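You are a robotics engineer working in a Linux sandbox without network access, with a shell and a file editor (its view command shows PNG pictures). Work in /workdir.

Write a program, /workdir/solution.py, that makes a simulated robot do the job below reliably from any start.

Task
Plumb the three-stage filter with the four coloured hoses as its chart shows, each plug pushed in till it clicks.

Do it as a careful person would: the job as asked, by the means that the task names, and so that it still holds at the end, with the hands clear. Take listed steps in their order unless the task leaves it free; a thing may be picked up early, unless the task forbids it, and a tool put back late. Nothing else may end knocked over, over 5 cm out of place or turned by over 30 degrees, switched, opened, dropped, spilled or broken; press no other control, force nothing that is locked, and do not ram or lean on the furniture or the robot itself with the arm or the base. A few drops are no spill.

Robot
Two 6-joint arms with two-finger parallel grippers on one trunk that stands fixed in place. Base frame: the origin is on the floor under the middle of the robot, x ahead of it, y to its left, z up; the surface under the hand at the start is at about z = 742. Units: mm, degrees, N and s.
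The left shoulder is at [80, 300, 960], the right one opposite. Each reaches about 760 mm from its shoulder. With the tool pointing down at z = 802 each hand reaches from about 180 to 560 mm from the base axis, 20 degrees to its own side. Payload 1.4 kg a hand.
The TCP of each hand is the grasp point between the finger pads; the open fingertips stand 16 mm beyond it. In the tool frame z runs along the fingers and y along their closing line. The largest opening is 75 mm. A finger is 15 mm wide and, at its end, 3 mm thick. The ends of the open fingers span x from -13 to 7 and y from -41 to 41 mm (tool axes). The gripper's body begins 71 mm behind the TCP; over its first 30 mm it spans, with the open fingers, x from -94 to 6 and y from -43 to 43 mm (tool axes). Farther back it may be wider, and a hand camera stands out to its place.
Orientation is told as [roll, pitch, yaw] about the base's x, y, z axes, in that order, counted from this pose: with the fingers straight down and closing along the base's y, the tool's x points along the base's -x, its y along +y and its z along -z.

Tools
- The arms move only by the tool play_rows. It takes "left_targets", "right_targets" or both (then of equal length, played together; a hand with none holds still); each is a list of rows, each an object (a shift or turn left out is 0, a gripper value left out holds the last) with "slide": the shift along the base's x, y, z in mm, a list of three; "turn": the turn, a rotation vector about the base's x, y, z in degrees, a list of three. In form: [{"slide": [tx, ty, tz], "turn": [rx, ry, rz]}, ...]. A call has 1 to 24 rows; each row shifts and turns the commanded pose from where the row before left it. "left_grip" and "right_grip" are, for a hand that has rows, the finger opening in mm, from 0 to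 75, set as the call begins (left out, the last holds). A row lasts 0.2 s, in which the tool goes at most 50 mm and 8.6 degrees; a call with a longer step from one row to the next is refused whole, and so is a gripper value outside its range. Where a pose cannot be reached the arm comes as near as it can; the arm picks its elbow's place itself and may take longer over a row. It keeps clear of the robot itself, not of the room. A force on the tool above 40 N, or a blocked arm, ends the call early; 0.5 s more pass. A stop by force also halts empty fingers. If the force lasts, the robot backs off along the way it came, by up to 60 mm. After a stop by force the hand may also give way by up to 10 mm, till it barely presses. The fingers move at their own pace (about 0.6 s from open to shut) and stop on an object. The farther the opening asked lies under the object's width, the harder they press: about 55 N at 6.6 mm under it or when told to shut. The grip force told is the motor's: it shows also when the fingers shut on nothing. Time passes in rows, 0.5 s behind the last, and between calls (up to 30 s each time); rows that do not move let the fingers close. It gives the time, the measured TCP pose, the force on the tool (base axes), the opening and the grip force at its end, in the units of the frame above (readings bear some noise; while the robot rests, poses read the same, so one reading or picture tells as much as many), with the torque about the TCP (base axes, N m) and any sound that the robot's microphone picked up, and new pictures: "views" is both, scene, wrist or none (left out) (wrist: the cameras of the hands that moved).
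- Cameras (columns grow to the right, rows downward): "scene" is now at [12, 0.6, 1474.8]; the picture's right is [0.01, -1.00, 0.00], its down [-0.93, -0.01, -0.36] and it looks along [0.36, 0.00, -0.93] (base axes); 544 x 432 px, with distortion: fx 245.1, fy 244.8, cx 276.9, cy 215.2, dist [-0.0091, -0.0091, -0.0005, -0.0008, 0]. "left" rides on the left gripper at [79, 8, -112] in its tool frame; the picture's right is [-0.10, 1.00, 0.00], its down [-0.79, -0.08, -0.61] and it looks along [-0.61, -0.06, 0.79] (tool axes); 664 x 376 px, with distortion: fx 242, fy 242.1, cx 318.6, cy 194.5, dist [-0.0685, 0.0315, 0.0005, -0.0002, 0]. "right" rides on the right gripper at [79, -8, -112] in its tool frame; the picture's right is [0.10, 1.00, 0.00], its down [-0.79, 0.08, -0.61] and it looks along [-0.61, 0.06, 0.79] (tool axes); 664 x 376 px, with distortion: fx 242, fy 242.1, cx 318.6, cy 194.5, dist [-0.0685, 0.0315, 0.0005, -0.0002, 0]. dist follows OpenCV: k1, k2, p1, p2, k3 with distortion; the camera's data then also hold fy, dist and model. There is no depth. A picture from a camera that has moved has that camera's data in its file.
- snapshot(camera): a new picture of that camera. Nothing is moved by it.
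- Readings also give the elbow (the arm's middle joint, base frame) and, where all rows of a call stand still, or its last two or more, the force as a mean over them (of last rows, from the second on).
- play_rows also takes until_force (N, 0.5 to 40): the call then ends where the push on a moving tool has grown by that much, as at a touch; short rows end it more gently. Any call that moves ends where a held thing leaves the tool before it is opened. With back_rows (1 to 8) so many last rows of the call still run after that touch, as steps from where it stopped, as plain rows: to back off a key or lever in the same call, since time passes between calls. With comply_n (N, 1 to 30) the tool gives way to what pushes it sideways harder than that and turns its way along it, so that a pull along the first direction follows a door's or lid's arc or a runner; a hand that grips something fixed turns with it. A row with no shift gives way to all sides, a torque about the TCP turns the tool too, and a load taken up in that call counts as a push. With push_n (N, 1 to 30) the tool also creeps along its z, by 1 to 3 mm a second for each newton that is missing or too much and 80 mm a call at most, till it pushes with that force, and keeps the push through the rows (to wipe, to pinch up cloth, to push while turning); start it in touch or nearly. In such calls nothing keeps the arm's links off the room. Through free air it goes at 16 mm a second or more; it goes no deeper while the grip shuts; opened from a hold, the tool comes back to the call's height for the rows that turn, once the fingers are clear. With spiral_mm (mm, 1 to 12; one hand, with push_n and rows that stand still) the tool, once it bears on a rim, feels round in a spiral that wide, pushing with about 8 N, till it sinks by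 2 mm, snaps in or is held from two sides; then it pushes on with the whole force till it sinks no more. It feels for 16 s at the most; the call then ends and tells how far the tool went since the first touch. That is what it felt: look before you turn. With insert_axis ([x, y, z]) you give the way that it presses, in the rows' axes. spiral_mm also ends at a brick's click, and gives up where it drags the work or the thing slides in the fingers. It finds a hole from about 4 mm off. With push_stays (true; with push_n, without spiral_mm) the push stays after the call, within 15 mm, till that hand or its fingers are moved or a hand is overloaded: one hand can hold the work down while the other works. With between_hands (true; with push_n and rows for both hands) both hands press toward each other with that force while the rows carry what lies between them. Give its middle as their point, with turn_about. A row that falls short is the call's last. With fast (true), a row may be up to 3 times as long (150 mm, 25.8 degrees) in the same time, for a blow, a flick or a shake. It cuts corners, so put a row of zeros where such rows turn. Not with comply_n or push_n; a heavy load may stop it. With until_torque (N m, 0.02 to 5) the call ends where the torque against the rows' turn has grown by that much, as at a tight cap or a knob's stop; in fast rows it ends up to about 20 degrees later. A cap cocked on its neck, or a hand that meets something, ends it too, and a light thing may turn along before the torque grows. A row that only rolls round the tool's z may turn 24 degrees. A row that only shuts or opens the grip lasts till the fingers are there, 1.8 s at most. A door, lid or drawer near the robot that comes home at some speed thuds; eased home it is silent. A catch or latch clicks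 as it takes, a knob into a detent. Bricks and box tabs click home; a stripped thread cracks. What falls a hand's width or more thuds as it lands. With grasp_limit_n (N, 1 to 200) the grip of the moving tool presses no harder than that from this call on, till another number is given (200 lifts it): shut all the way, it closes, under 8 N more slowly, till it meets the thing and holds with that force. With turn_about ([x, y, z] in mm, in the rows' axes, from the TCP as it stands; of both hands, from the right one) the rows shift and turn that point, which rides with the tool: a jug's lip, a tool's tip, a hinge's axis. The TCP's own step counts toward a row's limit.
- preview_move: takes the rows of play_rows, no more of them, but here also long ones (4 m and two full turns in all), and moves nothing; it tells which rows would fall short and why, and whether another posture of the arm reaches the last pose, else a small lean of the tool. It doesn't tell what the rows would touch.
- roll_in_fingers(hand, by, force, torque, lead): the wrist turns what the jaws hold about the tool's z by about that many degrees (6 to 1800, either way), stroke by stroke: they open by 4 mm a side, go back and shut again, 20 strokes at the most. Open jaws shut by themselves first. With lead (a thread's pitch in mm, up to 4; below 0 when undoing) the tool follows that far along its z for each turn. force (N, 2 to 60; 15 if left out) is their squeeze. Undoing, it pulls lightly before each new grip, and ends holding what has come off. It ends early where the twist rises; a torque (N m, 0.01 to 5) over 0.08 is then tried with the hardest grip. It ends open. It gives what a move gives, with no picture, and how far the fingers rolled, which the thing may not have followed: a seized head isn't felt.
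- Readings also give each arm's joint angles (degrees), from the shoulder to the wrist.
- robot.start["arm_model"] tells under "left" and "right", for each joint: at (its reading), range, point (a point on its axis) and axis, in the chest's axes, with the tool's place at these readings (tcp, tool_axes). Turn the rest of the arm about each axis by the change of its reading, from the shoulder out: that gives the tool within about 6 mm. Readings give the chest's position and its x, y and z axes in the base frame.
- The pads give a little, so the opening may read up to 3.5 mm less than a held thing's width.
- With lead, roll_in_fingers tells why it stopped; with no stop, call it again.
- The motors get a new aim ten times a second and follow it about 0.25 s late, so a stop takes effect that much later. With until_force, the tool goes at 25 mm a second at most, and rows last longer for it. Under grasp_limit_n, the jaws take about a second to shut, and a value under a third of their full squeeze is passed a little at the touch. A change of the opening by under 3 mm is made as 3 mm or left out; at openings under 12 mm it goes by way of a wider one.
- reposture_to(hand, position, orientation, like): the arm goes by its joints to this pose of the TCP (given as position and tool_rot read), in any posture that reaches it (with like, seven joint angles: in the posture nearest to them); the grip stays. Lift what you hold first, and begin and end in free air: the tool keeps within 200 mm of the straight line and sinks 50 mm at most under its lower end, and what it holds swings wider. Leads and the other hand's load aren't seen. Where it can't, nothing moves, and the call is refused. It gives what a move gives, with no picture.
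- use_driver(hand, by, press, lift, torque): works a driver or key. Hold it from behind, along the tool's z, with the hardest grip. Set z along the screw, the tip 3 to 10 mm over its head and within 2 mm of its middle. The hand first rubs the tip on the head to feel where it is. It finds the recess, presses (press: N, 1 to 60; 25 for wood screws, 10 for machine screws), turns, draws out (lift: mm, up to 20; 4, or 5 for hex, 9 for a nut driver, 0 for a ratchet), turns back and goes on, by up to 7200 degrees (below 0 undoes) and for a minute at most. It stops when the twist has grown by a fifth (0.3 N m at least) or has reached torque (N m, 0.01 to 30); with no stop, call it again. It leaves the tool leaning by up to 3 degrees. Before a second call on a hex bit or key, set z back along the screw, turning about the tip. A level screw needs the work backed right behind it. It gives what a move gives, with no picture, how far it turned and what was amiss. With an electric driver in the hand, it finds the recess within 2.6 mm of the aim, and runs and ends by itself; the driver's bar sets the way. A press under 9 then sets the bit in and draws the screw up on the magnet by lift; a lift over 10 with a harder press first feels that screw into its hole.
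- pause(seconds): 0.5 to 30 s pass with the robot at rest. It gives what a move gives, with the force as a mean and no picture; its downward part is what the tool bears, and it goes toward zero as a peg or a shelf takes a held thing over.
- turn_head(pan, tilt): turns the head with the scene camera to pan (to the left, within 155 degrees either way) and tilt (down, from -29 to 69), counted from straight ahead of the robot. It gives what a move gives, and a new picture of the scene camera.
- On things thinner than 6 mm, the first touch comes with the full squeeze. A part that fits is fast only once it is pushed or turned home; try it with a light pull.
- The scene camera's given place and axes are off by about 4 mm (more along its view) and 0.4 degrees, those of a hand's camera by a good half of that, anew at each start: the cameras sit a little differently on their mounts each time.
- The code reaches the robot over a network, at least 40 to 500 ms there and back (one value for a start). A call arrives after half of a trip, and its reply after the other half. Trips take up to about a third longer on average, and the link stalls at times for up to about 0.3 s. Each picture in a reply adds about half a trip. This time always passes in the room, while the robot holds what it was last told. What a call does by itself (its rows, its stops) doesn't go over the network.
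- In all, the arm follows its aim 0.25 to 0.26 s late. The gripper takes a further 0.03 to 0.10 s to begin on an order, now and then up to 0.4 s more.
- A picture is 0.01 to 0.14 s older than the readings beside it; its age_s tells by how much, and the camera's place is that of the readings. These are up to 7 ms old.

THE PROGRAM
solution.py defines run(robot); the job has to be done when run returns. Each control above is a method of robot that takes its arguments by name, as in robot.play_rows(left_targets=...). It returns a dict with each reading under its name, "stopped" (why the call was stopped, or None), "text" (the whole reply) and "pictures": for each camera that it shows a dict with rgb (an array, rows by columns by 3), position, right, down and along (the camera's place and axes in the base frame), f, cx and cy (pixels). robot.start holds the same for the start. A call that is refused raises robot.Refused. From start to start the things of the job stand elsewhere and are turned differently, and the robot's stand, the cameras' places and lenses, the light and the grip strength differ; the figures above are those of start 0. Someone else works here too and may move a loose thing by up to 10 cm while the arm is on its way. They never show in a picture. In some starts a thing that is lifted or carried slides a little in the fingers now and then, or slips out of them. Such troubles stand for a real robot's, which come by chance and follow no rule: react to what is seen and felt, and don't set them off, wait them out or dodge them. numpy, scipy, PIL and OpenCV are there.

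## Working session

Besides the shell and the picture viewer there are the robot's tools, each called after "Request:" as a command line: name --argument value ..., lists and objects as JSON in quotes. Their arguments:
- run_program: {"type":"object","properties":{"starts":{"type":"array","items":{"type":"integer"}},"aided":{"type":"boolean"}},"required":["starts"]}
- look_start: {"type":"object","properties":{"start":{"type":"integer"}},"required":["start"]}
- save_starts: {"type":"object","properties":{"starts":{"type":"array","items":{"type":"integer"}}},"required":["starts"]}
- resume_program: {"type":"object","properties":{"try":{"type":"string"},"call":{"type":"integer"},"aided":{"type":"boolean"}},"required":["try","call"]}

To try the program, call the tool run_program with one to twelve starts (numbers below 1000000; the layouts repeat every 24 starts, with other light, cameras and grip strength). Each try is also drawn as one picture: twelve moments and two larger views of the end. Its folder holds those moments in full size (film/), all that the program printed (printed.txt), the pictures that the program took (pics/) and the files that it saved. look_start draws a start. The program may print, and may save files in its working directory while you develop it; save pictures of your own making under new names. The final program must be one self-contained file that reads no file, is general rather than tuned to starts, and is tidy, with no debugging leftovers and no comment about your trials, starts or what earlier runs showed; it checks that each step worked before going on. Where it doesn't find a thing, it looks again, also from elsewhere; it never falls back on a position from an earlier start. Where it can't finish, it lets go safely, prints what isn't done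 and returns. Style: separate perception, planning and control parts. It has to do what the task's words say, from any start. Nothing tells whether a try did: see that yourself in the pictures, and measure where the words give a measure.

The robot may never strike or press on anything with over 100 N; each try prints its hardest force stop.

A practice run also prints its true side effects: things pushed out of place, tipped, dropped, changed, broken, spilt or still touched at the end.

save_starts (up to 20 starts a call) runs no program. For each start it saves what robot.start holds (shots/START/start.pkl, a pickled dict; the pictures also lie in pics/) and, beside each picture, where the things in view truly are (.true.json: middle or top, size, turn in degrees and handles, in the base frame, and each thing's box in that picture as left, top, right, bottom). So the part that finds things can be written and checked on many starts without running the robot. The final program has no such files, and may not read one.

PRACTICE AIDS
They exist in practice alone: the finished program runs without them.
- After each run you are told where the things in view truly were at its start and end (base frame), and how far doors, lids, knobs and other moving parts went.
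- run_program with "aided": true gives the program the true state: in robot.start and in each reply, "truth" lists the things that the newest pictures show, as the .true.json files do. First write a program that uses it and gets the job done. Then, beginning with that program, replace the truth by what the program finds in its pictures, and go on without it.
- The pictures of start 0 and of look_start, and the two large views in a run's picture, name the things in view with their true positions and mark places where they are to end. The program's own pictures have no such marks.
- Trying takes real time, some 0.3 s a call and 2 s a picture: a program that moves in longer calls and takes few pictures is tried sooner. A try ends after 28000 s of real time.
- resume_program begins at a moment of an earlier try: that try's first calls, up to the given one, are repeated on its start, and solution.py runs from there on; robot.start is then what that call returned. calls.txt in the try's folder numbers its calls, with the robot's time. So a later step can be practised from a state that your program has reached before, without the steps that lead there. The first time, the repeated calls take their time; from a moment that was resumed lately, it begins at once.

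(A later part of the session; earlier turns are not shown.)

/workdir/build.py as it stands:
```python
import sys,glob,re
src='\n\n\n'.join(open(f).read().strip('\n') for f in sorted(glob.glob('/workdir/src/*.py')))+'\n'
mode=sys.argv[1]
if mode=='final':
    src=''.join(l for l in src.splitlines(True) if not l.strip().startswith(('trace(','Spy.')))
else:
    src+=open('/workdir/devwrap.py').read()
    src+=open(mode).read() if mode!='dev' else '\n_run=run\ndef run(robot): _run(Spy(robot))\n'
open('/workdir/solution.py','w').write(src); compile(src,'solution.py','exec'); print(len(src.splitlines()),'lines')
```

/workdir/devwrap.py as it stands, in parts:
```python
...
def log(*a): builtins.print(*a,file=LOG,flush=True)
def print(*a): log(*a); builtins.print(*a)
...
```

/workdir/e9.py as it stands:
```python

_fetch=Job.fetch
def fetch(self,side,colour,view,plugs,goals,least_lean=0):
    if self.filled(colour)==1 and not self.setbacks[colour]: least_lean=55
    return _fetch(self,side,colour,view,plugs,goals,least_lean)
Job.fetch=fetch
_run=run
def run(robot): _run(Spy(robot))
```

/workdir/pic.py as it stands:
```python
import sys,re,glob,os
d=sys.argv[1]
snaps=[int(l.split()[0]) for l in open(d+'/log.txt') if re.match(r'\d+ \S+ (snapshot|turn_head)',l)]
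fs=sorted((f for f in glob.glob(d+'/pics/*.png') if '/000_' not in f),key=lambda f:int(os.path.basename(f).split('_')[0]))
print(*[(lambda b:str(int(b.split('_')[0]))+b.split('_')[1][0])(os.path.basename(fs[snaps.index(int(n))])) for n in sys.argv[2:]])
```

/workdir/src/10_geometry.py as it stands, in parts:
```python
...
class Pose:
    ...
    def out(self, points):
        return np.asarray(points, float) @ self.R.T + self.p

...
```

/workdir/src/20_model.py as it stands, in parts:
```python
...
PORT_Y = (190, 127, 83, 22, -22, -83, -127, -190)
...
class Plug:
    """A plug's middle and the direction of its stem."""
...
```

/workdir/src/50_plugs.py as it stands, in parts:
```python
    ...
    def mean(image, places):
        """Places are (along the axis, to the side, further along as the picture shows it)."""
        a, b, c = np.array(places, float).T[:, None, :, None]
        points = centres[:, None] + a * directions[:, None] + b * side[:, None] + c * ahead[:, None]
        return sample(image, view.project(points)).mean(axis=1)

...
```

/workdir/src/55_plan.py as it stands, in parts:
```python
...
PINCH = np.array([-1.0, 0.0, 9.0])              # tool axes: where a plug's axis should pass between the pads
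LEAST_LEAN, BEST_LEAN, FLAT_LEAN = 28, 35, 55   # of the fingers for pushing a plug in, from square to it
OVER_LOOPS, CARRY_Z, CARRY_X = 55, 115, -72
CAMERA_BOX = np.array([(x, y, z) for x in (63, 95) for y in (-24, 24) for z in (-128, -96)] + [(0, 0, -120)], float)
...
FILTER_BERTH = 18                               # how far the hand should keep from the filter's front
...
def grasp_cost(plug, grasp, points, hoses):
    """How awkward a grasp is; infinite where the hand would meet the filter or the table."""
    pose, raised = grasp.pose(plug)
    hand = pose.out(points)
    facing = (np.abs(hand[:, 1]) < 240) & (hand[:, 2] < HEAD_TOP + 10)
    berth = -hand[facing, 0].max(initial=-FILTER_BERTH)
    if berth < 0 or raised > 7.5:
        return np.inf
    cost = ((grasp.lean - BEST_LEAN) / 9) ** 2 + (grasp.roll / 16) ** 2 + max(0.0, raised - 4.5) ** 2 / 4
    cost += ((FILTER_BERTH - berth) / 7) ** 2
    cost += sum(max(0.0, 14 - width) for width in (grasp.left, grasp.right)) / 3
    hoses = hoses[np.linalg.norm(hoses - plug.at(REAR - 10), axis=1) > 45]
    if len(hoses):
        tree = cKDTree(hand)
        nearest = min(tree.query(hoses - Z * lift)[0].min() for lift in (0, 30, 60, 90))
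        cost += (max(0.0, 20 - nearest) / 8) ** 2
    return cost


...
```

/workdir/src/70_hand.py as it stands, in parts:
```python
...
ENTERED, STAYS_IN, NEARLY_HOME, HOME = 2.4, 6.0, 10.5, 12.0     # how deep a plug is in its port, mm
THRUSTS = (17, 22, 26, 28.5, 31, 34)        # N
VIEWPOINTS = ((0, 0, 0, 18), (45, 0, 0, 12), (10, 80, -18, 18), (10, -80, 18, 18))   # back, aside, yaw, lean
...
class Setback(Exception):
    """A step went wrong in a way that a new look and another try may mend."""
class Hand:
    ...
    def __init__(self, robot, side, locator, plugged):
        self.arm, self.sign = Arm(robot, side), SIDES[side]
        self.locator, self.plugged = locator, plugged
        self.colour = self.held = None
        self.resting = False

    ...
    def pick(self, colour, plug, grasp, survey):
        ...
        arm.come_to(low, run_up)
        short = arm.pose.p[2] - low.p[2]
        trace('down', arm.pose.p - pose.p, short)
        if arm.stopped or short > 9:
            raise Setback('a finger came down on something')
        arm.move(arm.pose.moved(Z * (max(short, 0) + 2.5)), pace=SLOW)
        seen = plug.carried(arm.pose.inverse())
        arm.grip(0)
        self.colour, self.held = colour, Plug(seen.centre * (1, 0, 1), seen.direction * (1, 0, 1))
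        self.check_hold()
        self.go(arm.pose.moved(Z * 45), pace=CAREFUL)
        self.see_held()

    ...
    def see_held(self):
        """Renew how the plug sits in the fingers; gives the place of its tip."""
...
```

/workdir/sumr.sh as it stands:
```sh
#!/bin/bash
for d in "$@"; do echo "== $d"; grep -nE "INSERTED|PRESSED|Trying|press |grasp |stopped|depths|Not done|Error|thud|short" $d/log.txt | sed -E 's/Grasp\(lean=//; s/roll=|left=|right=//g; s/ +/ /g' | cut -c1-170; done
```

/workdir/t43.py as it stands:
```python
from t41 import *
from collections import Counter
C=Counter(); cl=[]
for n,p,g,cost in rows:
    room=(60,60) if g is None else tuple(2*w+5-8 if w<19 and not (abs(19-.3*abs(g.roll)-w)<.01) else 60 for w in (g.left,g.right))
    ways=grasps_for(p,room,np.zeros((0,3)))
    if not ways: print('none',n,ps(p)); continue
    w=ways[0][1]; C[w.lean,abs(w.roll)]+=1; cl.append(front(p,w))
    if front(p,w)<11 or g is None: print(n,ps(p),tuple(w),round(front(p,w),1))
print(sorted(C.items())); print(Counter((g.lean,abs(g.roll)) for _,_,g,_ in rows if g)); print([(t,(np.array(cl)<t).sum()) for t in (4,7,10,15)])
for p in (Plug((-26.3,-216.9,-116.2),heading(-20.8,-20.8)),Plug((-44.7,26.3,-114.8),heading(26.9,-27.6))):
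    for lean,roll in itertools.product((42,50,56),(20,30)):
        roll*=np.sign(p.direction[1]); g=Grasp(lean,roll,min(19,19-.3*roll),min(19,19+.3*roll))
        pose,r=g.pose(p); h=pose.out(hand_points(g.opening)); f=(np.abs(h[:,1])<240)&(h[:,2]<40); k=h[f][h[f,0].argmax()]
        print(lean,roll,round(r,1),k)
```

Request:
run_program --starts '[2410,2417,2404]'

```text
start 2410: the program ran to its end; ended at 1132 s after 537 calls; force stops 1, the hardest at 40 N; side effects: none; picture: runs/027_start2410/film.png
truly, at the start (base frame, mm): red hose middle [267.0, -44.0, 746.0]; red hose plug middle [368.0, -30.0, 749.0], turned 81.0 degrees; red hose plug middle [356.0, -89.0, 749.0], turned 81.0 degrees; yellow hose middle [289.0, 161.0, 746.0]; yellow hose plug middle [379.0, 207.0, 749.0], turned 99.0 degrees; yellow hose plug middle [389.0, 148.0, 749.0], turned 99.0 degrees; green hose middle [262.0, -186.0, 746.0]; green hose plug middle [356.0, -149.0, 749.0], turned 94.0 degrees; green hose plug middle [361.0, -208.0, 749.0], turned 94.0 degrees; blue hose middle [267.0, 36.0, 746.0]; blue hose plug middle [362.0, 69.0, 749.0], turned 91.0 degrees; blue hose plug middle [366.0, 9.0, 749.0], turned 91.0 degrees; scaled disc middle [365.0, -375.0, 750.0], turned -90.0 degrees; spray guard middle [425.0, -505.0, 872.0], turned -90.0 degrees; black disc middle [425.0, -505.0, 868.0], turned -90.0 degrees; short divider middle [615.0, 513.0, 771.0], turned 0.0 degrees
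truly, at the end (base frame, mm): red hose middle [370.0, 168.0, 856.0]; red hose plug middle [465.0, 200.0, 869.0], turned 89.0 degrees; red hose plug middle [466.0, 137.0, 869.0], turned 90.0 degrees; yellow hose middle [371.0, 61.0, 856.0]; yellow hose plug middle [466.0, 93.0, 869.0], turned 89.0 degrees; yellow hose plug middle [466.0, 32.0, 869.0], turned 90.0 degrees; green hose middle [370.0, -44.0, 859.0]; green hose plug middle [465.0, -12.0, 870.0], turned 90.0 degrees; green hose plug middle [466.0, -73.0, 869.0], turned 90.0 degrees; blue hose middle [370.0, -149.0, 859.0]; blue hose plug middle [466.0, -117.0, 869.0], turned 90.0 degrees; blue hose plug middle [466.0, -180.0, 870.0], turned 90.0 degrees; knurled nut middle [425.0, -505.0, 890.0], turned -90.0 degrees; spray guard middle [425.0, -505.0, 872.0], turned -90.0 degrees; black disc middle [425.0, -505.0, 868.0], turned -90.0 degrees; scrap tray middle [335.0, -650.0, 756.0], turned -90.0 degrees
Trying again: the plug is not in its port.

start 2417: the program ran to its end; ended at 704 s after 421 calls; force stops 1, the hardest at 40 N; side effects: none; picture: runs/027_start2417/film.png
truly, at the start (base frame, mm): red hose middle [301.0, 72.0, 746.0]; red hose plug middle [402.0, 77.0, 749.0], turned 76.0 degrees; red hose plug middle [387.0, 19.0, 749.0], turned 76.0 degrees; yellow hose middle [294.0, 264.0, 746.0]; yellow hose plug middle [379.0, 318.0, 749.0], turned 105.0 degrees; yellow hose plug middle [395.0, 260.0, 749.0], turned 105.0 degrees; green hose middle [310.0, -57.0, 746.0]; green hose plug middle [409.0, -37.0, 749.0], turned 84.0 degrees; green hose plug middle [403.0, -97.0, 749.0], turned 84.0 degrees; blue hose middle [289.0, 166.0, 746.0]; blue hose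 plug middle [382.0, 205.0, 749.0], turned 95.0 degrees; blue hose plug middle [388.0, 145.0, 749.0], turned 95.0 degrees; knurled nut middle [425.0, -405.0, 890.0], turned -90.0 degrees; spray guard middle [425.0, -405.0, 872.0], turned -90.0 degrees; black disc middle [425.0, -405.0, 868.0], turned -90.0 degrees; scaled disc middle [365.0, -275.0, 750.0], turned -90.0 degrees
truly, at the end (base frame, mm): red hose middle [371.0, 267.0, 858.0]; red hose plug middle [466.0, 300.0, 869.0], turned 90.0 degrees; red hose plug middle [466.0, 237.0, 869.0], turned 90.0 degrees; yellow hose middle [371.0, 161.0, 856.0]; yellow hose plug middle [466.0, 193.0, 869.0], turned 88.0 degrees; yellow hose plug middle [466.0, 132.0, 869.0], turned 90.0 degrees; green hose middle [370.0, 56.0, 859.0]; green hose plug middle [466.0, 88.0, 870.0], turned 91.0 degrees; green hose plug middle [466.0, 27.0, 869.0], turned 90.0 degrees; blue hose middle [370.0, -48.0, 858.0]; blue hose plug middle [466.0, -17.0, 869.0], turned 90.0 degrees; blue hose plug middle [466.0, -80.0, 869.0], turned 89.0 degrees; knurled nut middle [425.0, -405.0, 890.0], turned -90.0 degrees; spray guard middle [425.0, -405.0, 872.0], turned -90.0 degrees; black disc middle [425.0, -405.0, 868.0], turned -90.0 degrees; scrap tray middle [335.0, -550.0, 756.0], turned -90.0 degrees

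start 2404: the program ran to its end; ended at 736 s after 432 calls; force stops 1, the hardest at 40 N; side effects: none; picture: runs/027_start2404/film.png
truly, at the start (base frame, mm): red hose middle [316.0, -59.0, 746.0]; red hose plug middle [410.0, -22.0, 749.0], turned 95.0 degrees; red hose plug middle [414.0, -82.0, 749.0], turned 95.0 degrees; yellow hose middle [248.0, 174.0, 746.0]; yellow hose plug middle [343.0, 210.0, 749.0], turned 93.0 degrees; yellow hose plug middle [346.0, 150.0, 749.0], turned 93.0 degrees; green hose middle [312.0, -261.0, 746.0]; green hose plug middle [375.0, -182.0, 749.0], turned 124.0 degrees; green hose plug middle [409.0, -232.0, 749.0], turned 124.0 degrees; blue hose middle [261.0, 37.0, 746.0]; blue hose plug middle [352.0, 80.0, 749.0], turned 98.0 degrees; blue hose plug middle [360.0, 21.0, 749.0], turned 98.0 degrees; scaled disc middle [365.0, -375.0, 750.0], turned -90.0 degrees; knurled nut middle [425.0, -505.0, 890.0], turned -90.0 degrees; spray guard middle [425.0, -505.0, 872.0], turned -90.0 degrees; black disc middle [425.0, -505.0, 868.0], turned -90.0 degrees
truly, at the end (base frame, mm): red hose middle [370.0, 167.0, 856.0]; red hose plug middle [465.0, 200.0, 869.0], turned 90.0 degrees; red hose plug middle [466.0, 137.0, 869.0], turned 90.0 degrees; yellow hose middle [370.0, 60.0, 861.0]; yellow hose plug middle [466.0, 93.0, 870.0], turned 91.0 degrees; yellow hose plug middle [466.0, 32.0, 870.0], turned 90.0 degrees; green hose middle [370.0, -43.0, 860.0]; green hose plug middle [466.0, -12.0, 870.0], turned 91.0 degrees; green hose plug middle [466.0, -73.0, 869.0], turned 90.0 degrees; blue hose middle [370.0, -148.0, 859.0]; blue hose plug middle [466.0, -117.0, 869.0], turned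 90.0 degrees; blue hose plug middle [466.0, -180.0, 870.0], turned 90.0 degrees; knurled nut middle [425.0, -505.0, 890.0], turned -90.0 degrees; spray guard middle [425.0, -505.0, 872.0], turned -90.0 degrees; black disc middle [425.0, -505.0, 868.0], turned -90.0 degrees; scrap tray middle [335.0, -650.0, 756.0], turned -90.0 degrees
```

```bash
cd /workdir; md5sum solution.py; ./sumr.sh runs/027_start2410 runs/027_start2417 runs/027_start2404 | grep -v "press " | cut -c1-150; grep -hE "snap|click" runs/027_*/log.txt | grep -v snapshot | grep -v "press " | wc -l
```

```text
78418ab4017d6cbee6e2375be49adacc  solution.py
== runs/027_start2410
20: grasp 0.0 left [-107.5 -39.8 -118.5] yaw -8.6 rise 1.3 sc 1.08 35, 0, 15.0, 19.0)
61: grasp 0.0 right [-118.2 -158.7 -119.7] yaw 5.3 rise -0.0 sc 1.10 35, 0, 19.0, 19.0)
101: grasp 0.0 right [-112. -91. -119.7] yaw -13.1 rise 0.0 sc 1.07 35, 0, 19.0, 19.0)
141: grasp 0.0 right [-113.8 58.2 -118. ] yaw 1.4 rise 2.4 sc 1.10 35, 0, 19.0, 19.0)
180: grasp 0.0 right [ -93. -282.5 -119.5] yaw 3.8 rise -1.7 sc 1.10 35, 0, 19.0, 19.0)
234: INSERTED 5 True
240: grasp 10.37 right [ -71.7 28.8 -115.6] yaw 41.7 rise -24.9 sc 1.09 55, 10, 16.0, 19.0)
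309:179 381.1 r 1 [450.8, -14.6, 890.9] [3.1, -44.5, -5.2] F [-2.6, -0.5, 1.0] gap 32.6 0.0 thud 
311: INSERTED 4 False
320:Trying again: the plug is not in its port.
324: depths {4: [0.0], 5: [14.5]}
333: grasp 4.09 left [ -67.4 33.4 -116.1] yaw 41.6 rise -23.3 sc 1.09 42, 20, 13.0, 19.0)
388: INSERTED 4 True
403: grasp 0.0 left [ -87.3 138.5 -116.9] yaw 10.5 rise 3.4 sc 1.10 35, 0, 19.0, 19.0)
457: INSERTED 3 True
463: grasp 10.33 left [ -78. 133.8 -114.1] yaw 43.9 rise -25.8 sc 1.10 55, 0, 19.0, 19.0)
601:349 736.7 l 22 [450.1, 94.5, 873.1] [4.3, -59.6, -4.6] F [-3.0, -1.1, 1.0] gap 14.6 51.1 stopped in row 8 (left hand): the force on the tool passe
609: INSERTED 2 False
631: PRESSED 2 False
635: depths {2: [9.3]}
649: PRESSED 2 True
659: grasp 0.0 left [-109.1 319.8 -119.6] yaw -13.2 rise -2.2 sc 1.08 35, 0, 19.0, 19.0)
719: INSERTED 1 True
725: grasp 10.61 left [ -67.7 235.9 -115.5] yaw 39.5 rise -25.0 sc 1.10 55, 10, 16.0, 19.0)
790: INSERTED 0 True
800: grasp 2.52 right [ -91.3 -120.9 -118.4] yaw -4.5 rise 1.1 sc 1.07 35, -10, 19.0, 16.0)
858: INSERTED 6 True
864: grasp 10.59 right [ -74.3 -238.5 -114.2] yaw -42.5 rise -27.9 sc 1.10 55, -10, 19.0, 16.0)
918: INSERTED 7 True
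927: depths {0: [12.6], 1: [12.7], 2: [11.3, 13.2], 3: [13.2], 4: [13.5, 12.9], 5: [13.4, 13.6], 6: [12.7], 7: [14.2]}
== runs/027_start2417
19: grasp 0.0 left [ -73.1 -32.5 -119.2] yaw -13.4 rise 0.4 sc 1.10 35, 0, 19.0, 19.0)
60: grasp 0.0 right [ -65.9 -147.5 -119.1] yaw -6.5 rise 1.6 sc 1.09 35, 0, 19.0, 19.0)
104: grasp 0.0 left [ -93.9 94.8 -117.8] yaw 5.4 rise 2.2 sc 1.10 35, 0, 19.0, 19.0)
161: INSERTED 6 True
167: grasp 10.65 left [ -69.6 -235.5 -114.8] yaw -40.3 rise -26.4 sc 1.00 55, -10, 19.0, 16.0)
233: INSERTED 7 True
248: grasp 2.26 left [-101.2 -86.9 -119. ] yaw -11.5 rise 2.0 sc 1.10 35, 10, 16.0, 19.0)
306: INSERTED 5 True
312: grasp 10.17 left [ -76.6 30.7 -115. ] yaw 43.0 rise -27.0 sc 1.10 55, 0, 19.0, 19.0)
364: INSERTED 4 True
379: grasp 0.0 left [ -80.7 150.5 -117.8] yaw 15.6 rise 2.3 sc 1.10 35, 0, 19.0, 19.0)
434:249 402.3 l 20 [453.1, 129.2, 884.8] [-3.5, -34.5, 1.8] F [0.5, -0.8, -4.2] gap 14.5 52.9 stopped in row 8 (left hand): the arm was blocked; the c
439: INSERTED 3 True
445: grasp 9.65 left [ -81. 137.2 -115.2] yaw 47.9 rise -23.7 sc 1.10 55, 0, 19.0, 19.0)
562: INSERTED 2 False
580: PRESSED 2 True
590: grasp 0.0 left [-102. 309. -119.3] yaw -16.2 rise -2.5 sc 1.10 35, 0, 19.0, 19.0)
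642:367 615.0 l 20 [454.2, 236.5, 885.5] [-2.4, -33.3, 0.6] F [-0.2, -0.5, -3.7] gap 14.5 53.6 stopped in row 8 (left hand): the arm was blocked; the 
644:368 617.3 l 22 [457.2, 235.9, 885.1] [-2.4, -33.9, 1.0] F [-0.5, -2.5, -3.9] gap 14.5 52.9 stopped in row 9 (left hand): the arm was blocked (hand
646:369 619.4 l 23 [457.2, 236.1, 885.0] [-2.4, -33.9, 1.1] F [-1.2, -1.2, -3.0] gap 14.5 53.3 stopped in row 8 (left hand): the force on the tool pas
648:370 621.7 l 24 [457.3, 235.9, 885.1] [-2.2, -34.1, 0.9] F [-2.6, -0.2, -4.9] gap 14.5 53.2 stopped in row 9 (left hand): the arm was blocked (hand
656: INSERTED 1 False
670: PRESSED 1 True
676: grasp 9.7 left [ -79.5 240.3 -115.5] yaw 46.1 rise -25.5 sc 1.10 55, 0, 19.0, 19.0)
728: INSERTED 0 True
735: depths {0: [13.8], 1: [13.4], 2: [11.3, 12.3], 3: [13.7], 4: [14.0, 13.7], 5: [13.7, 13.8], 6: [13.1], 7: [14.3]}
== runs/027_start2404
20: grasp 0.0 left [ -65.5 -31.9 -118.9] yaw 5.6 rise 1.0 sc 1.10 35, 0, 19.0, 19.0)
61: grasp 0.0 right [-100.1 -193. -119.1] yaw 34.7 rise 1.7 sc 1.08 35, 0, 19.0, 19.0)
99: grasp 0.0 right [-124.5 69.7 -117.5] yaw 8.7 rise 3.0 sc 1.10 35, 0, 19.0, 19.0)
148:88 149.8 r 20 [446.8, -117.0, 881.0] [1.3, -33.3, -0.1] F [-0.6, 0.7, -4.4] gap 15.1 54.1 stopped in row 8 (right hand): the arm was blocked; the 
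153: INSERTED 6 True
159: grasp 10.91 right [ -66.6 -231.2 -114.9] yaw -38.1 rise -26.0 sc 1.10 55, -10, 19.0, 16.0)
212: INSERTED 7 True
228: grasp 4.08 right [-101.3 -96. -119.5] yaw -15.4 rise 0.5 sc 1.10 35, 10, 16.0, 19.0)
286: INSERTED 5 True
292: grasp 9.71 right [ -77.2 39.2 -115.8] yaw 45.2 rise -24.5 sc 1.09 55, 0, 19.0, 19.0)
352: INSERTED 4 True
367: grasp 0.45 left [-129.5 141.1 -117.5] yaw 3.5 rise 2.1 sc 1.10 35, -10, 19.0, 16.0)
427:244 399.0 l 20 [450.8, 26.0, 891.1] [-1.1, -31.4, 0.7] F [-1.4, -1.4, -2.4] gap 14.6 53.7 stopped in row 11 (left hand): the arm was blocked; the 
429:245 401.4 l 23 [454.2, 26.3, 890.7] [-1.7, -32.0, 1.1] F [-0.2, -1.6, -2.9] gap 14.6 54.0 stopped in row 10 (left hand): the arm was blocked; the 
434: INSERTED 3 True
440: grasp 9.64 left [ -73.1 129.2 -114.9] yaw 42.7 rise -23.7 sc 1.10 55, 0, 19.0, 19.0)
505: INSERTED 2 True
515: grasp 0.0 left [-110.8 305.5 -119.9] yaw -16.0 rise -0.1 sc 1.02 35, 0, 19.0, 19.0)
566:321 528.3 l 20 [450.5, 133.3, 886.0] [-0.4, -32.7, -0.2] F [-0.7, 0.3, -3.0] gap 15.1 53.9 stopped in row 9 (left hand): the arm was blocked; the 
568:322 530.7 l 22 [454.4, 133.4, 885.6] [-0.7, -33.3, 0.3] F [-0.6, -0.5, -4.2] gap 15.1 53.5 stopped in row 9 (left hand): the arm was blocked; the 
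573: INSERTED 1 True
579: grasp 10.32 left [ -78.3 240.4 -115.2] yaw 44.8 rise -26.4 sc 1.10 55, 10, 16.0, 19.0)
695:394 652.7 l 22 [446.0, 198.7, 882.2] [-1.0, -60.8, 0.4] F [-0.7, -0.6, -1.4] gap 15.1 54.4 stopped in row 8 (left hand): the force on the tool pas
703: INSERTED 0 False
725: PRESSED 0 False
729: depths {0: [11.8]}
747: PRESSED 0 True
755: depths {0: [12.7], 1: [13.1], 2: [13.4, 13.4], 3: [13.4], 4: [14.3, 14.1], 5: [13.1, 13.4], 6: [13.2], 7: [14.0]}
24
```

```bash
cd /workdir && sed -n 254,312p runs/027_start2410/log.txt | cut -c1-200 | grep -v "look True"; python pic.py runs/027_start2410 $(sed -n 262,310p runs/027_start2410/log.txt | grep snapshot | awk '{print $1}')
```

```text
    off [ 1.2 -0.  29.3] 0.0
149 308.3 r 8 [389.1, 24.0, 769.5] [-7.7, -27.8, 47.4] F [0.1, -0.5, 0.7] gap 34.7 0.1   
    down [-0.7  0.4  1.8] 1.77
150 309.5 r 1 [388.0, 23.2, 769.3] [-7.7, -27.5, 47.4] F [-1.1, -1.8, -0.6] gap 34.7 0.1   
151 310.8 r 1 [387.9, 23.2, 769.3] [-7.6, -27.5, 47.0] F [-0.2, 0.0, 0.6] gap 14.6 51.4   
152 312.6 r 4 [385.7, 21.8, 811.0] [-7.6, -27.0, 46.9] F [2.5, 2.9, -2.0] gap 14.6 50.7   
153 None snapshot right  
    held [-23.1  -0.3  38.3] [-62.4  -0.8  78.2] -0.3 [406.8  34.1 794.9] yaw 42.9 rise -23.4 sc 0.58 tip [-57.3  41.8 -83.5]
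154 316.9 r 11 [358.0, 3.1, 885.5] [0.0, -50.8, -3.1] F [2.3, 4.3, -1.2] gap 14.6 50.7   
155 318.6 r 4 [396.1, -17.1, 884.6] [1.4, -49.9, -3.8] F [0.7, 1.7, -2.0] gap 14.6 50.7   
156 None snapshot right  
    held [-29.1   0.3  42.6] [-69.2   0.8  72.2] 0.66 [429.2 -17.3 877.7] yaw 0.9 rise 4.5 sc 0.65 tip [-27.7 -23.4  10. ]
157 322.8 r 9 [417.1, -18.0, 890.5] [2.2, -45.6, -5.3] F [-1.0, -0.8, 0.3] gap 14.6 51.1   
158 325.3 r 8 [418.4, -14.9, 889.8] [2.5, -45.4, -5.3] F [-0.2, 0.2, 0.5] gap 14.6 51.0   
159 None snapshot right  
    held [-27.7  -0.1  43.6] [-66.1  -0.2  75. ] 0.03 [450.  -14.6 880.3] yaw -0.2 rise -2.3 sc 0.67 tip [ -6.9 -21.2   9.9]
160 329.2 r 10 [433.6, -14.0, 892.7] [3.2, -46.3, -6.4] F [-5.8, -2.4, 0.3] gap 14.6 50.5   
161 None snapshot right  
    held [-28.1  -0.   43.4] [-72.1  -0.   69.3] 0.07 [464.5 -13.6 882.5] yaw -0.6 rise 3.3 sc 0.56 tip [  7.6 -20.3  14.3]
    touch [  7.6 -20.3  14.3] [ 4.4 -0.3 -6.3]
162 331.9 r 2 [426.4, -15.4, 886.3] [2.4, -45.2, -5.2] F [1.4, 3.4, 1.4] gap 14.6 51.2   
163 334.5 r 8 [428.2, -15.1, 882.7] [1.9, -42.8, -4.8] F [1.6, 3.7, -1.4] gap 14.6 51.2   
164 337.1 r 8 [430.0, -15.4, 880.8] [2.1, -42.9, -5.1] F [0.2, 1.5, -0.8] gap 14.6 51.3   
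165 None snapshot right  
    held [-28.1  -0.1  42.3] [-71.8  -0.2  69.6] 0.35 [461.  -15.2 869.3] yaw -0.2 rise -0.2 sc 0.67 tip [  4.2 -21.8  -0.3]
166 341.2 r 10 [422.5, -16.5, 880.9] [2.2, -43.2, -4.7] F [-4.0, -3.3, -1.0] gap 14.6 51.0   
167 None snapshot right  
    held [-27.6  -0.1  42.7] [-68.7  -0.2  72.7] -0.18 [452.8 -15.7 870.1] yaw 0.2 rise -2.4 sc 0.67 tip [ -4.1 -22.1  -0.3]
168 344.8 r 9 [433.4, -15.5, 884.1] [3.1, -44.4, -5.7] F [-2.3, -1.5, 0.0] gap 14.6 50.8   
169 346.9 r 6 [435.5, -16.3, 884.7] [2.8, -44.3, -5.4] F [-12.5, -1.8, -0.8] gap 14.6 50.9   
170 None snapshot right  
    held [-32.9   0.1  39. ] [-78.9   0.4  61.4] -0.15 [465.  -14.9 877.1] yaw 0.5 rise 7.2 sc 0.66 tip [  7.9 -21.2  10.4]
171 351.7 r 15 [435.2, -16.4, 884.3] [2.2, -44.2, -4.6] F [-11.6, -4.3, 0.6] gap 14.6 51.5   
    press 17 12.74 
172 356.3 r 18 [435.1, -16.1, 885.1] [2.3, -43.9, -4.8] F [-6.8, 2.9, 1.3] gap 14.6 51.5   
    press 22 12.43 
173 361.2 r 20 [435.1, -15.9, 884.5] [2.2, -43.9, -4.8] F [-8.5, -2.0, 0.4] gap 14.6 51.0   
    press 26 12.34 
174 366.2 r 20 [435.4, -16.0, 884.6] [2.3, -43.9, -4.8] F [-7.6, 0.8, 3.0] gap 14.3 50.8   
    press 28.5 12.81 
175 371.5 r 22 [435.8, -16.1, 884.5] [2.3, -44.0, -4.7] F [-10.5, -1.2, 2.8] gap 14.3 51.1   
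    press 31 13.2 
176 376.9 r 22 [453.2, -15.4, 894.4] [5.1, -47.4, -8.5] F [-3.3, 0.7, 2.3] gap 14.6 50.4   
    press 34 31.14 
177 None snapshot right  
    held [-32.2  -0.2  40.9] [-92.3  -0.7  38.5] -0.7 [487.3 -16.1 881.8] yaw -2.4 rise 25.7 sc 0.55 tip [ 28.3 -23.5  22. ]
178 379.8 r 4 [452.8, -15.0, 894.0] [2.8, -45.0, -5.3] F [-3.2, -0.5, 5.5] gap 14.6 50.8   
179 381.1 r 1 [450.8, -14.6, 890.9] [3.1, -44.5, -5.2] F [-2.6, -0.5, 1.0] gap 32.6 0.0  thud 
180 382.7 r 3 [446.0, -16.7, 915.7] [1.5, -43.3, -4.0] F [-0.3, -0.7, -2.3] gap 32.6 0.1   
    INSERTED 4 False
181 384.2 r 3 [437.7, -13.9, 928.7] [4.0, -53.6, -6.9] F [4.0, 3.3, 0.5] gap 29.6 0.0   
189r 192r 195r 199r 201r 205r 213r
```

```bash
cd /workdir && cat > t44.py <<'E'
import glob,re,numpy as np,collections
R=collections.defaultdict(list)
for f in sorted(glob.glob('runs/*/log.txt')):
    if f<'runs/017': continue
    cur=None
    for l in open(f):
        m=re.search(r'grasp .*rise (\S+) sc \S+ Grasp\(lean=(\S+), roll=(\S+),',l)
        if m: cur=dict(lean=float(m.group(2)),roll=abs(float(m.group(3))),second=float(m.group(1))<-12,touch=0,rise=[],ang=[],f=f)
        if cur is None: continue
        if l.strip().startswith('touch'): cur['touch']+=1
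        m=re.search(r'held \[.*?\] \[(.*?)\] .* rise (\S+) sc (\S+)',l)
        if m:
            d=[float(x) for x in m.group(1).split()]; cur['ang'].append(np.degrees(np.arctan2(d[2],-d[0])))
        m=re.search(r'INSERTED \d (\w+)',l)
        if m or ('Trying' in l and cur['touch']):
            cur['ok']=bool(m) and m.group(1)=='True'; R[cur['lean'],cur['roll']].append(cur); cur=None
for k in sorted(R):
    v=R[k]; print(k,'n',len(v),'second',sum(c['second'] for c in v),'clicked first go',sum(c['ok'] for c in v),'more touches',sum(c['touch']>1 for c in v),'held lean %.1f'%np.mean([c['ang'][1] for c in v]),'jitter %.1f'%np.mean([np.std(c['ang'][1:5]) for c in v]),[c['f'][5:-8] for c in v if not c['ok']])
E
python t44.py
```

```text
(28.0, 0.0) n 18 second 9 clicked first go 18 more touches 0 held lean 28.5 jitter 1.0 []
(28.0, 10.0) n 8 second 7 clicked first go 8 more touches 0 held lean 29.0 jitter 1.3 []
(35.0, 0.0) n 120 second 10 clicked first go 114 more touches 0 held lean 32.9 jitter 1.0 ['018_start27', '018_start40', '018_start40', '018_start40', '022_start72', '027_start2417']
(35.0, 10.0) n 114 second 78 clicked first go 113 more touches 0 held lean 34.3 jitter 1.0 ['022_start61']
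(35.0, 20.0) n 28 second 28 clicked first go 26 more touches 0 held lean 34.8 jitter 0.9 ['017_start12', '017_start12']
(42.0, 0.0) n 2 second 0 clicked first go 2 more touches 0 held lean 37.9 jitter 1.3 []
(42.0, 10.0) n 6 second 2 clicked first go 6 more touches 0 held lean 40.3 jitter 1.2 []
(42.0, 20.0) n 10 second 10 clicked first go 10 more touches 0 held lean 40.1 jitter 0.8 []
(42.0, 30.0) n 1 second 1 clicked first go 1 more touches 0 held lean 42.4 jitter 0.2 []
(50.0, 30.0) n 1 second 1 clicked first go 1 more touches 0 held lean 46.1 jitter 1.6 []
(55.0, 0.0) n 6 second 6 clicked first go 4 more touches 2 held lean 54.5 jitter 0.9 ['027_start2410', '027_start2417']
(55.0, 10.0) n 6 second 6 clicked first go 4 more touches 1 held lean 54.4 jitter 1.3 ['027_start2404', '027_start2410']
```

```bash
cd /workdir && cat > t45.py <<'E'
import glob,re,numpy as np
PY=np.array((190,127,83,22,-22,-83,-127,-190)); out=[]
for f in sorted(glob.glob('runs/*/log.txt')):
    if f<'runs/017': continue
    L=open(f).read().split('\n'); cur=[]; lean=0
    for i,l in enumerate(L):
        m=re.search(r'Grasp\(lean=(\S+),',l)
        if m: cur=[]; lean=float(m.group(1))
        m=re.search(r'held .* tip \[(.*?)\]',l)
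        if m and not L[i+1].strip().startswith('touch'):
            t=np.array([float(x) for x in m.group(1).split()])
            if t[0]>2.4: cur.append((t,i))
        m=re.search(r'INSERTED (\d) (\w+)',l)
        if m:
            for t,i in cur: out.append((np.hypot(t[1]-PY[int(m.group(1))],t[2]),lean,m.group(2),f[5:-8],i,np.round(t-(0,PY[int(m.group(1))],0),1)))
o=np.array([x[0] for x in out if x[1]<50]); print(len(o),np.percentile(o,[50,90,99,100]))
for x in sorted(out,key=lambda x:-x[0])[:22]: print(x)
E
python t45.py; grep -n "def insert" -A30 src/70_hand.py
```

```text
339 [1.21655251 2.10950231 3.21441735 4.78539445]
(np.float64(22.051077071199945), 55.0, 'False', '027_start2410', 306, array([28.3, -1.5, 22. ]))
(np.float64(10.430723848324238), 55.0, 'False', '027_start2410', 291, array([ 7.9,  0.8, 10.4]))
(np.float64(4.785394445602161), 35.0, 'True', '018_start38', 188, array([5.7, 0.9, 4.7]))
(np.float64(4.373785545725807), 35.0, 'True', '018_start38', 192, array([5.8, 0.8, 4.3]))
(np.float64(4.328972164382672), 55.0, 'False', '027_start2410', 585, array([ 4.9,  0.5, -4.3]))
(np.float64(4.143669871020131), 55.0, 'False', '027_start2410', 589, array([ 7.4,  0.6, -4.1]))
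(np.float64(4.044749683231336), 55.0, 'False', '027_start2410', 604, array([ 7.8,  0.6, -4. ]))
(np.float64(3.522782990761708), 55.0, 'False', '027_start2417', 538, array([ 4.8,  0.4, -3.5]))
(np.float64(3.4058772731852804), 35.0, 'True', '019_start55', 1196, array([8.1, 0.2, 3.4]))
(np.float64(3.2756678708318407), 35.0, 'True', '018_start29', 518, array([8.1, 0.7, 3.2]))
(np.float64(3.2249030993194205), 55.0, 'False', '027_start2417', 542, array([ 7.5,  0.4, -3.2]))
(np.float64(3.1256999216175574), 55.0, 'False', '027_start2417', 557, array([ 8.4,  0.4, -3.1]))
(np.float64(3.1144823004794873), 35.0, 'False', '017_start12', 565, array([10.1,  0.3,  3.1]))
(np.float64(3.0), 55.0, 'True', '027_start2404', 490, array([7.5, 0. , 3. ]))
(np.float64(2.927456233660889), 35.0, 'True', '019_start25', 612, array([8.2, 0.4, 2.9]))
(np.float64(2.9206163733020447), 35.0, 'True', '018_start38', 170, array([5.6, 1.8, 2.3]))
(np.float64(2.8861739379323628), 35.0, 'True', '019_start25', 335, array([8.7, 0.7, 2.8]))
(np.float64(2.863564212655271), 55.0, 'True', '027_start2404', 341, array([7.7, 0.6, 2.8]))
(np.float64(2.863564212655269), 35.0, 'True', '018_start26', 525, array([8. , 0.6, 2.8]))
(np.float64(2.844292530665578), 35.0, 'True', '018_start34', 464, array([8.3, 0.5, 2.8]))
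(np.float64(2.8160255680657444), 35.0, 'True', '022_start72', 445, array([8.5, 0.3, 2.8]))
(np.float64(2.8017851452243794), 35.0, 'False', '017_start12', 550, array([7.5, 0.1, 2.8]))
204:    def insert(self, port):
205-        """Put the held plug into a port, push it home and let go. Tells whether it clicked."""
206-        mouth = np.array([0.0, PORT_Y[port], 0.0])
207-        self.bring(pointing_in(*mouth + (-30, 0, 8)))
208-        self.see_held()
209-        run_up = self.arm.run_up(hand_for(self.held, pointing_in(*mouth)), X, 12)
210-        for aside, up in SEARCH:
211-            self.touch_face(mouth + 11 * Z, run_up)
212-            touched = self.held
213-            self.line_up(mouth + (-4, aside, up), run_up, 0.9)
214-            self.arm.heard = ''
215-            push = Push(self.arm)
216-            push.to(2, 7, 2)
217-            push.to(10, 10)
218-            depth = self.see_held()[0]
219-            if ENTERED < depth < STAYS_IN:
220-                push.thrust(THRUSTS[0] - 2)
221-                depth = max(self.see_held()[0], self.arm.pose.out(touched.at(TIP))[0])
222-            if depth > STAYS_IN or self.clicked():
223-                self.press(push)
224-                if self.clicked() or self.see_held()[0] > STAYS_IN:
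225-                    push.ease(3)
226-                    self.let_go()
227-                    return self.clicked()
228-            push.ease(12)
229-        raise Setback('the plug did not go into its port')
230-
231-    def clicked(self):
232-        return 'snap' in self.arm.heard or 'click' in self.arm.heard
233-
234-    def press(self, push):
```

```bash
cd /workdir && python - <<'E'
def sub(f,a,b):
    s=open(f).read(); assert s.count(a)==1,(f,a,s.count(a)); open(f,'w').write(s.replace(a,b))
sub('src/55_plan.py',"""LEAST_LEAN, BEST_LEAN, FLAT_LEAN = 28, 35, 55   # of the fingers for pushing a plug in, from square to it
""","""LEAST_LEAN, BEST_LEAN, MOST_LEAN = 28, 35, 42   # of the fingers for putting a plug in, from square to it
FLAT_LEAN = 55                                  # for pressing a plug home, or taking it from close by the filter
""")
sub('src/55_plan.py',"""    cost += ((FILTER_BERTH - berth) / 7) ** 2
""","""    cost += ((FILTER_BERTH - berth) / 7) ** 2 + 6 * (grasp.lean > MOST_LEAN)
""")
h='src/70_hand.py'
sub(h,"""THRUSTS = (17""","""BESIDE_PORT = 7.5                           # a tip that is seen so far off a port's axis is not in it
THRUSTS = (17""")
sub(h,"""        self.colour = self.held = None
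""","""        self.colour = self.held = self.grasp = None
""")
sub(h,"""        self.colour, self.held = colour, Plug(seen.centre * (1, 0, 1), seen.direction * (1, 0, 1))
""","""        self.colour, self.grasp = colour, grasp
        self.held = Plug(seen.centre * (1, 0, 1), seen.direction * (1, 0, 1))
""")
sub(h,"""        mouth = np.array([0.0, PORT_Y[port], 0.0])
""","""        if self.grasp.lean > MOST_LEAN:
            raise Setback('the plug is held too flat to be aimed')
        mouth = np.array([0.0, PORT_Y[port], 0.0])
""")
sub(h,"""            depth = self.see_held()[0]
""","""            depth = self.depth_in(mouth)
""")
sub(h,"""depth = max(self.see_held()[0], self""","""depth = max(self.depth_in(mouth), self""")
sub(h,"""if self.clicked() or self.see_held()[0] > STAYS_IN:""","""if self.clicked() or self.depth_in(mouth) > STAYS_IN:""")
sub(h,"""    def clicked(self):
""","""    def depth_in(self, mouth):
        \"\"\"How deep the held plug is seen to be in the port that opens there.\"\"\"
        off = self.see_held() - mouth
        return off[0] if np.linalg.norm(off[1:]) < BESIDE_PORT else 0.0

    def clicked(self):
""")
E
diff -r keep/src_07 src; python t43.py | head -24 | grep -v "^[45][0-9] "; python build.py e9.py
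```

```text
diff -r keep/src_07/55_plan.py src/55_plan.py
99c99,100
< LEAST_LEAN, BEST_LEAN, FLAT_LEAN = 28, 35, 55   # of the fingers for pushing a plug in, from square to it
---
> LEAST_LEAN, BEST_LEAN, MOST_LEAN = 28, 35, 42   # of the fingers for putting a plug in, from square to it
> FLAT_LEAN = 55                                  # for pressing a plug home, or taking it from close by the filter
101a103,104
> FINGER_ROOT = np.array([(x, y, -44) for x in (-92, -40) for y in (0, 25)], float)
> FILTER_BERTH = 18                               # how far the hand should keep from the filter's front
145c148,149
<     parts = gripper_parts(opening) + [CAMERA_BOX]
---
>     root = FINGER_ROOT + Y * opening / 2
>     parts = gripper_parts(opening) + [root, root * (1, -1, 1), CAMERA_BOX]
154,155c158,160
<     at_filter = (hand[:, 0] > -7) & (np.abs(hand[:, 1]) < 240) & (hand[:, 2] < HEAD_TOP + 10)
<     if at_filter.any() or raised > 7.5:
---
>     facing = (np.abs(hand[:, 1]) < 240) & (hand[:, 2] < HEAD_TOP + 10)
>     berth = -hand[facing, 0].max(initial=-FILTER_BERTH)
>     if berth < 0 or raised > 7.5:
157a163
>     cost += ((FILTER_BERTH - berth) / 7) ** 2 + 6 * (grasp.lean > MOST_LEAN)
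172c178
<     for lean, roll in itertools.product((10, 20, 28, 35, 42, 50), (0, 10, -10, 20, -20, 30, -30)):
---
>     for lean, roll in itertools.product((10, 20, 28, 35, 42, 50, FLAT_LEAN), (0, 10, -10, 20, -20, 30, -30)):
diff -r keep/src_07/70_hand.py src/70_hand.py
9a10
> BESIDE_PORT = 7.5                           # a tip that is seen so far off a port's axis is not in it
25c26
<         self.colour = self.held = None
---
>         self.colour = self.held = self.grasp = None
105a107,108
>             if arm.stopped:
>                 raise Setback('the hand met something')
122c125,126
<         self.colour, self.held = colour, Plug(seen.centre * (1, 0, 1), seen.direction * (1, 0, 1))
---
>         self.colour, self.grasp = colour, grasp
>         self.held = Plug(seen.centre * (1, 0, 1), seen.direction * (1, 0, 1))
203a208,209
>         if self.grasp.lean > MOST_LEAN:
>             raise Setback('the plug is held too flat to be aimed')
216c222
<             depth = self.see_held()[0]
---
>             depth = self.depth_in(mouth)
219c225
<                 depth = max(self.see_held()[0], self.arm.pose.out(touched.at(TIP))[0])
---
>                 depth = max(self.depth_in(mouth), self.arm.pose.out(touched.at(TIP))[0])
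222c228
<                 if self.clicked() or self.see_held()[0] > STAYS_IN:
---
>                 if self.clicked() or self.depth_in(mouth) > STAYS_IN:
227a234,238
> 
>     def depth_in(self, mouth):
>         """How deep the held plug is seen to be in the port that opens there."""
>         off = self.see_held() - mouth
>         return off[0] if np.linalg.norm(off[1:]) < BESIDE_PORT else 0.0
017_start11 [ -62.8 -130.3 -116. ] yaw -38.1 rise -23.7 sc 0.00 (42, -20, 19.0, 13.0) 9.4
019_start28 [ -26.3 -216.9 -116.2] yaw -20.8 rise -20.8 sc 0.00 (55, -30, 19.0, 10.0) 4.4
019_start28 [ -64.4   23.5 -115.8] yaw 37.7 rise -24.4 sc 0.00 (42, 20, 13.0, 19.0) 9.8
019_start42 [ -64.4  126.8 -115.2] yaw 36.9 rise -24.7 sc 0.00 (42, 20, 13.0, 19.0) 9.0
019_start55 [ -44.7   26.3 -114.8] yaw 26.9 rise -27.6 sc 0.00 (55, 30, 10.0, 19.0) 7.1
021_start57 [ -70.2   24.1 -114.3] yaw 37.3 rise -29.5 sc 0.00 (42, 20, 13.0, 19.0) 9.2
021_start66 [ -66.3  126.4 -115.1] yaw 37.4 rise -25.0 sc 0.00 (42, 20, 13.0, 19.0) 10.8
027_start2404 [ -73.1  129.2 -114.9] yaw 42.7 rise -23.7 sc 0.00 (42, 10, 16.0, 19.0) 10.5
2410 [ -64.9  127.3 -114.8] yaw 37.7 rise -23.6 sc 0.00 (42, 20, 13.0, 19.0) 11.4
2417 [ -77.3   32.5 -115.2] yaw 44.1 rise -26.4 sc 0.00 (42, 10, 16.0, 19.0) 12.3
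[((35, 0), 299), ((35, 10), 50), ((35, 20), 11), ((42, 0), 15), ((42, 10), 45), ((42, 20), 35), ((42, 30), 4), ((50, 30), 1), ((55, 30), 2)]
Counter({(35.0, 0.0): 229, (35.0, 10.0): 122, (35.0, 20.0): 31, (28.0, 0.0): 23, (42.0, 20.0): 10, (28.0, 10.0): 9, (42.0, 10.0): 8, (55.0, 10.0): 6, (55.0, 0.0): 6, (42.0, 0.0): 5, (10.0, 0.0): 3, (20.0, 0.0): 2, (50.0, 30.0): 2, (10.0, 20.0): 1, (50.0, 20.0): 1, (10.0, 10.0): 1, (42.0, 30.0): 1})
[(4, np.int64(0)), (7, np.int64(1)), (10, np.int64(6)), (15, np.int64(65))]
1930 lines
```

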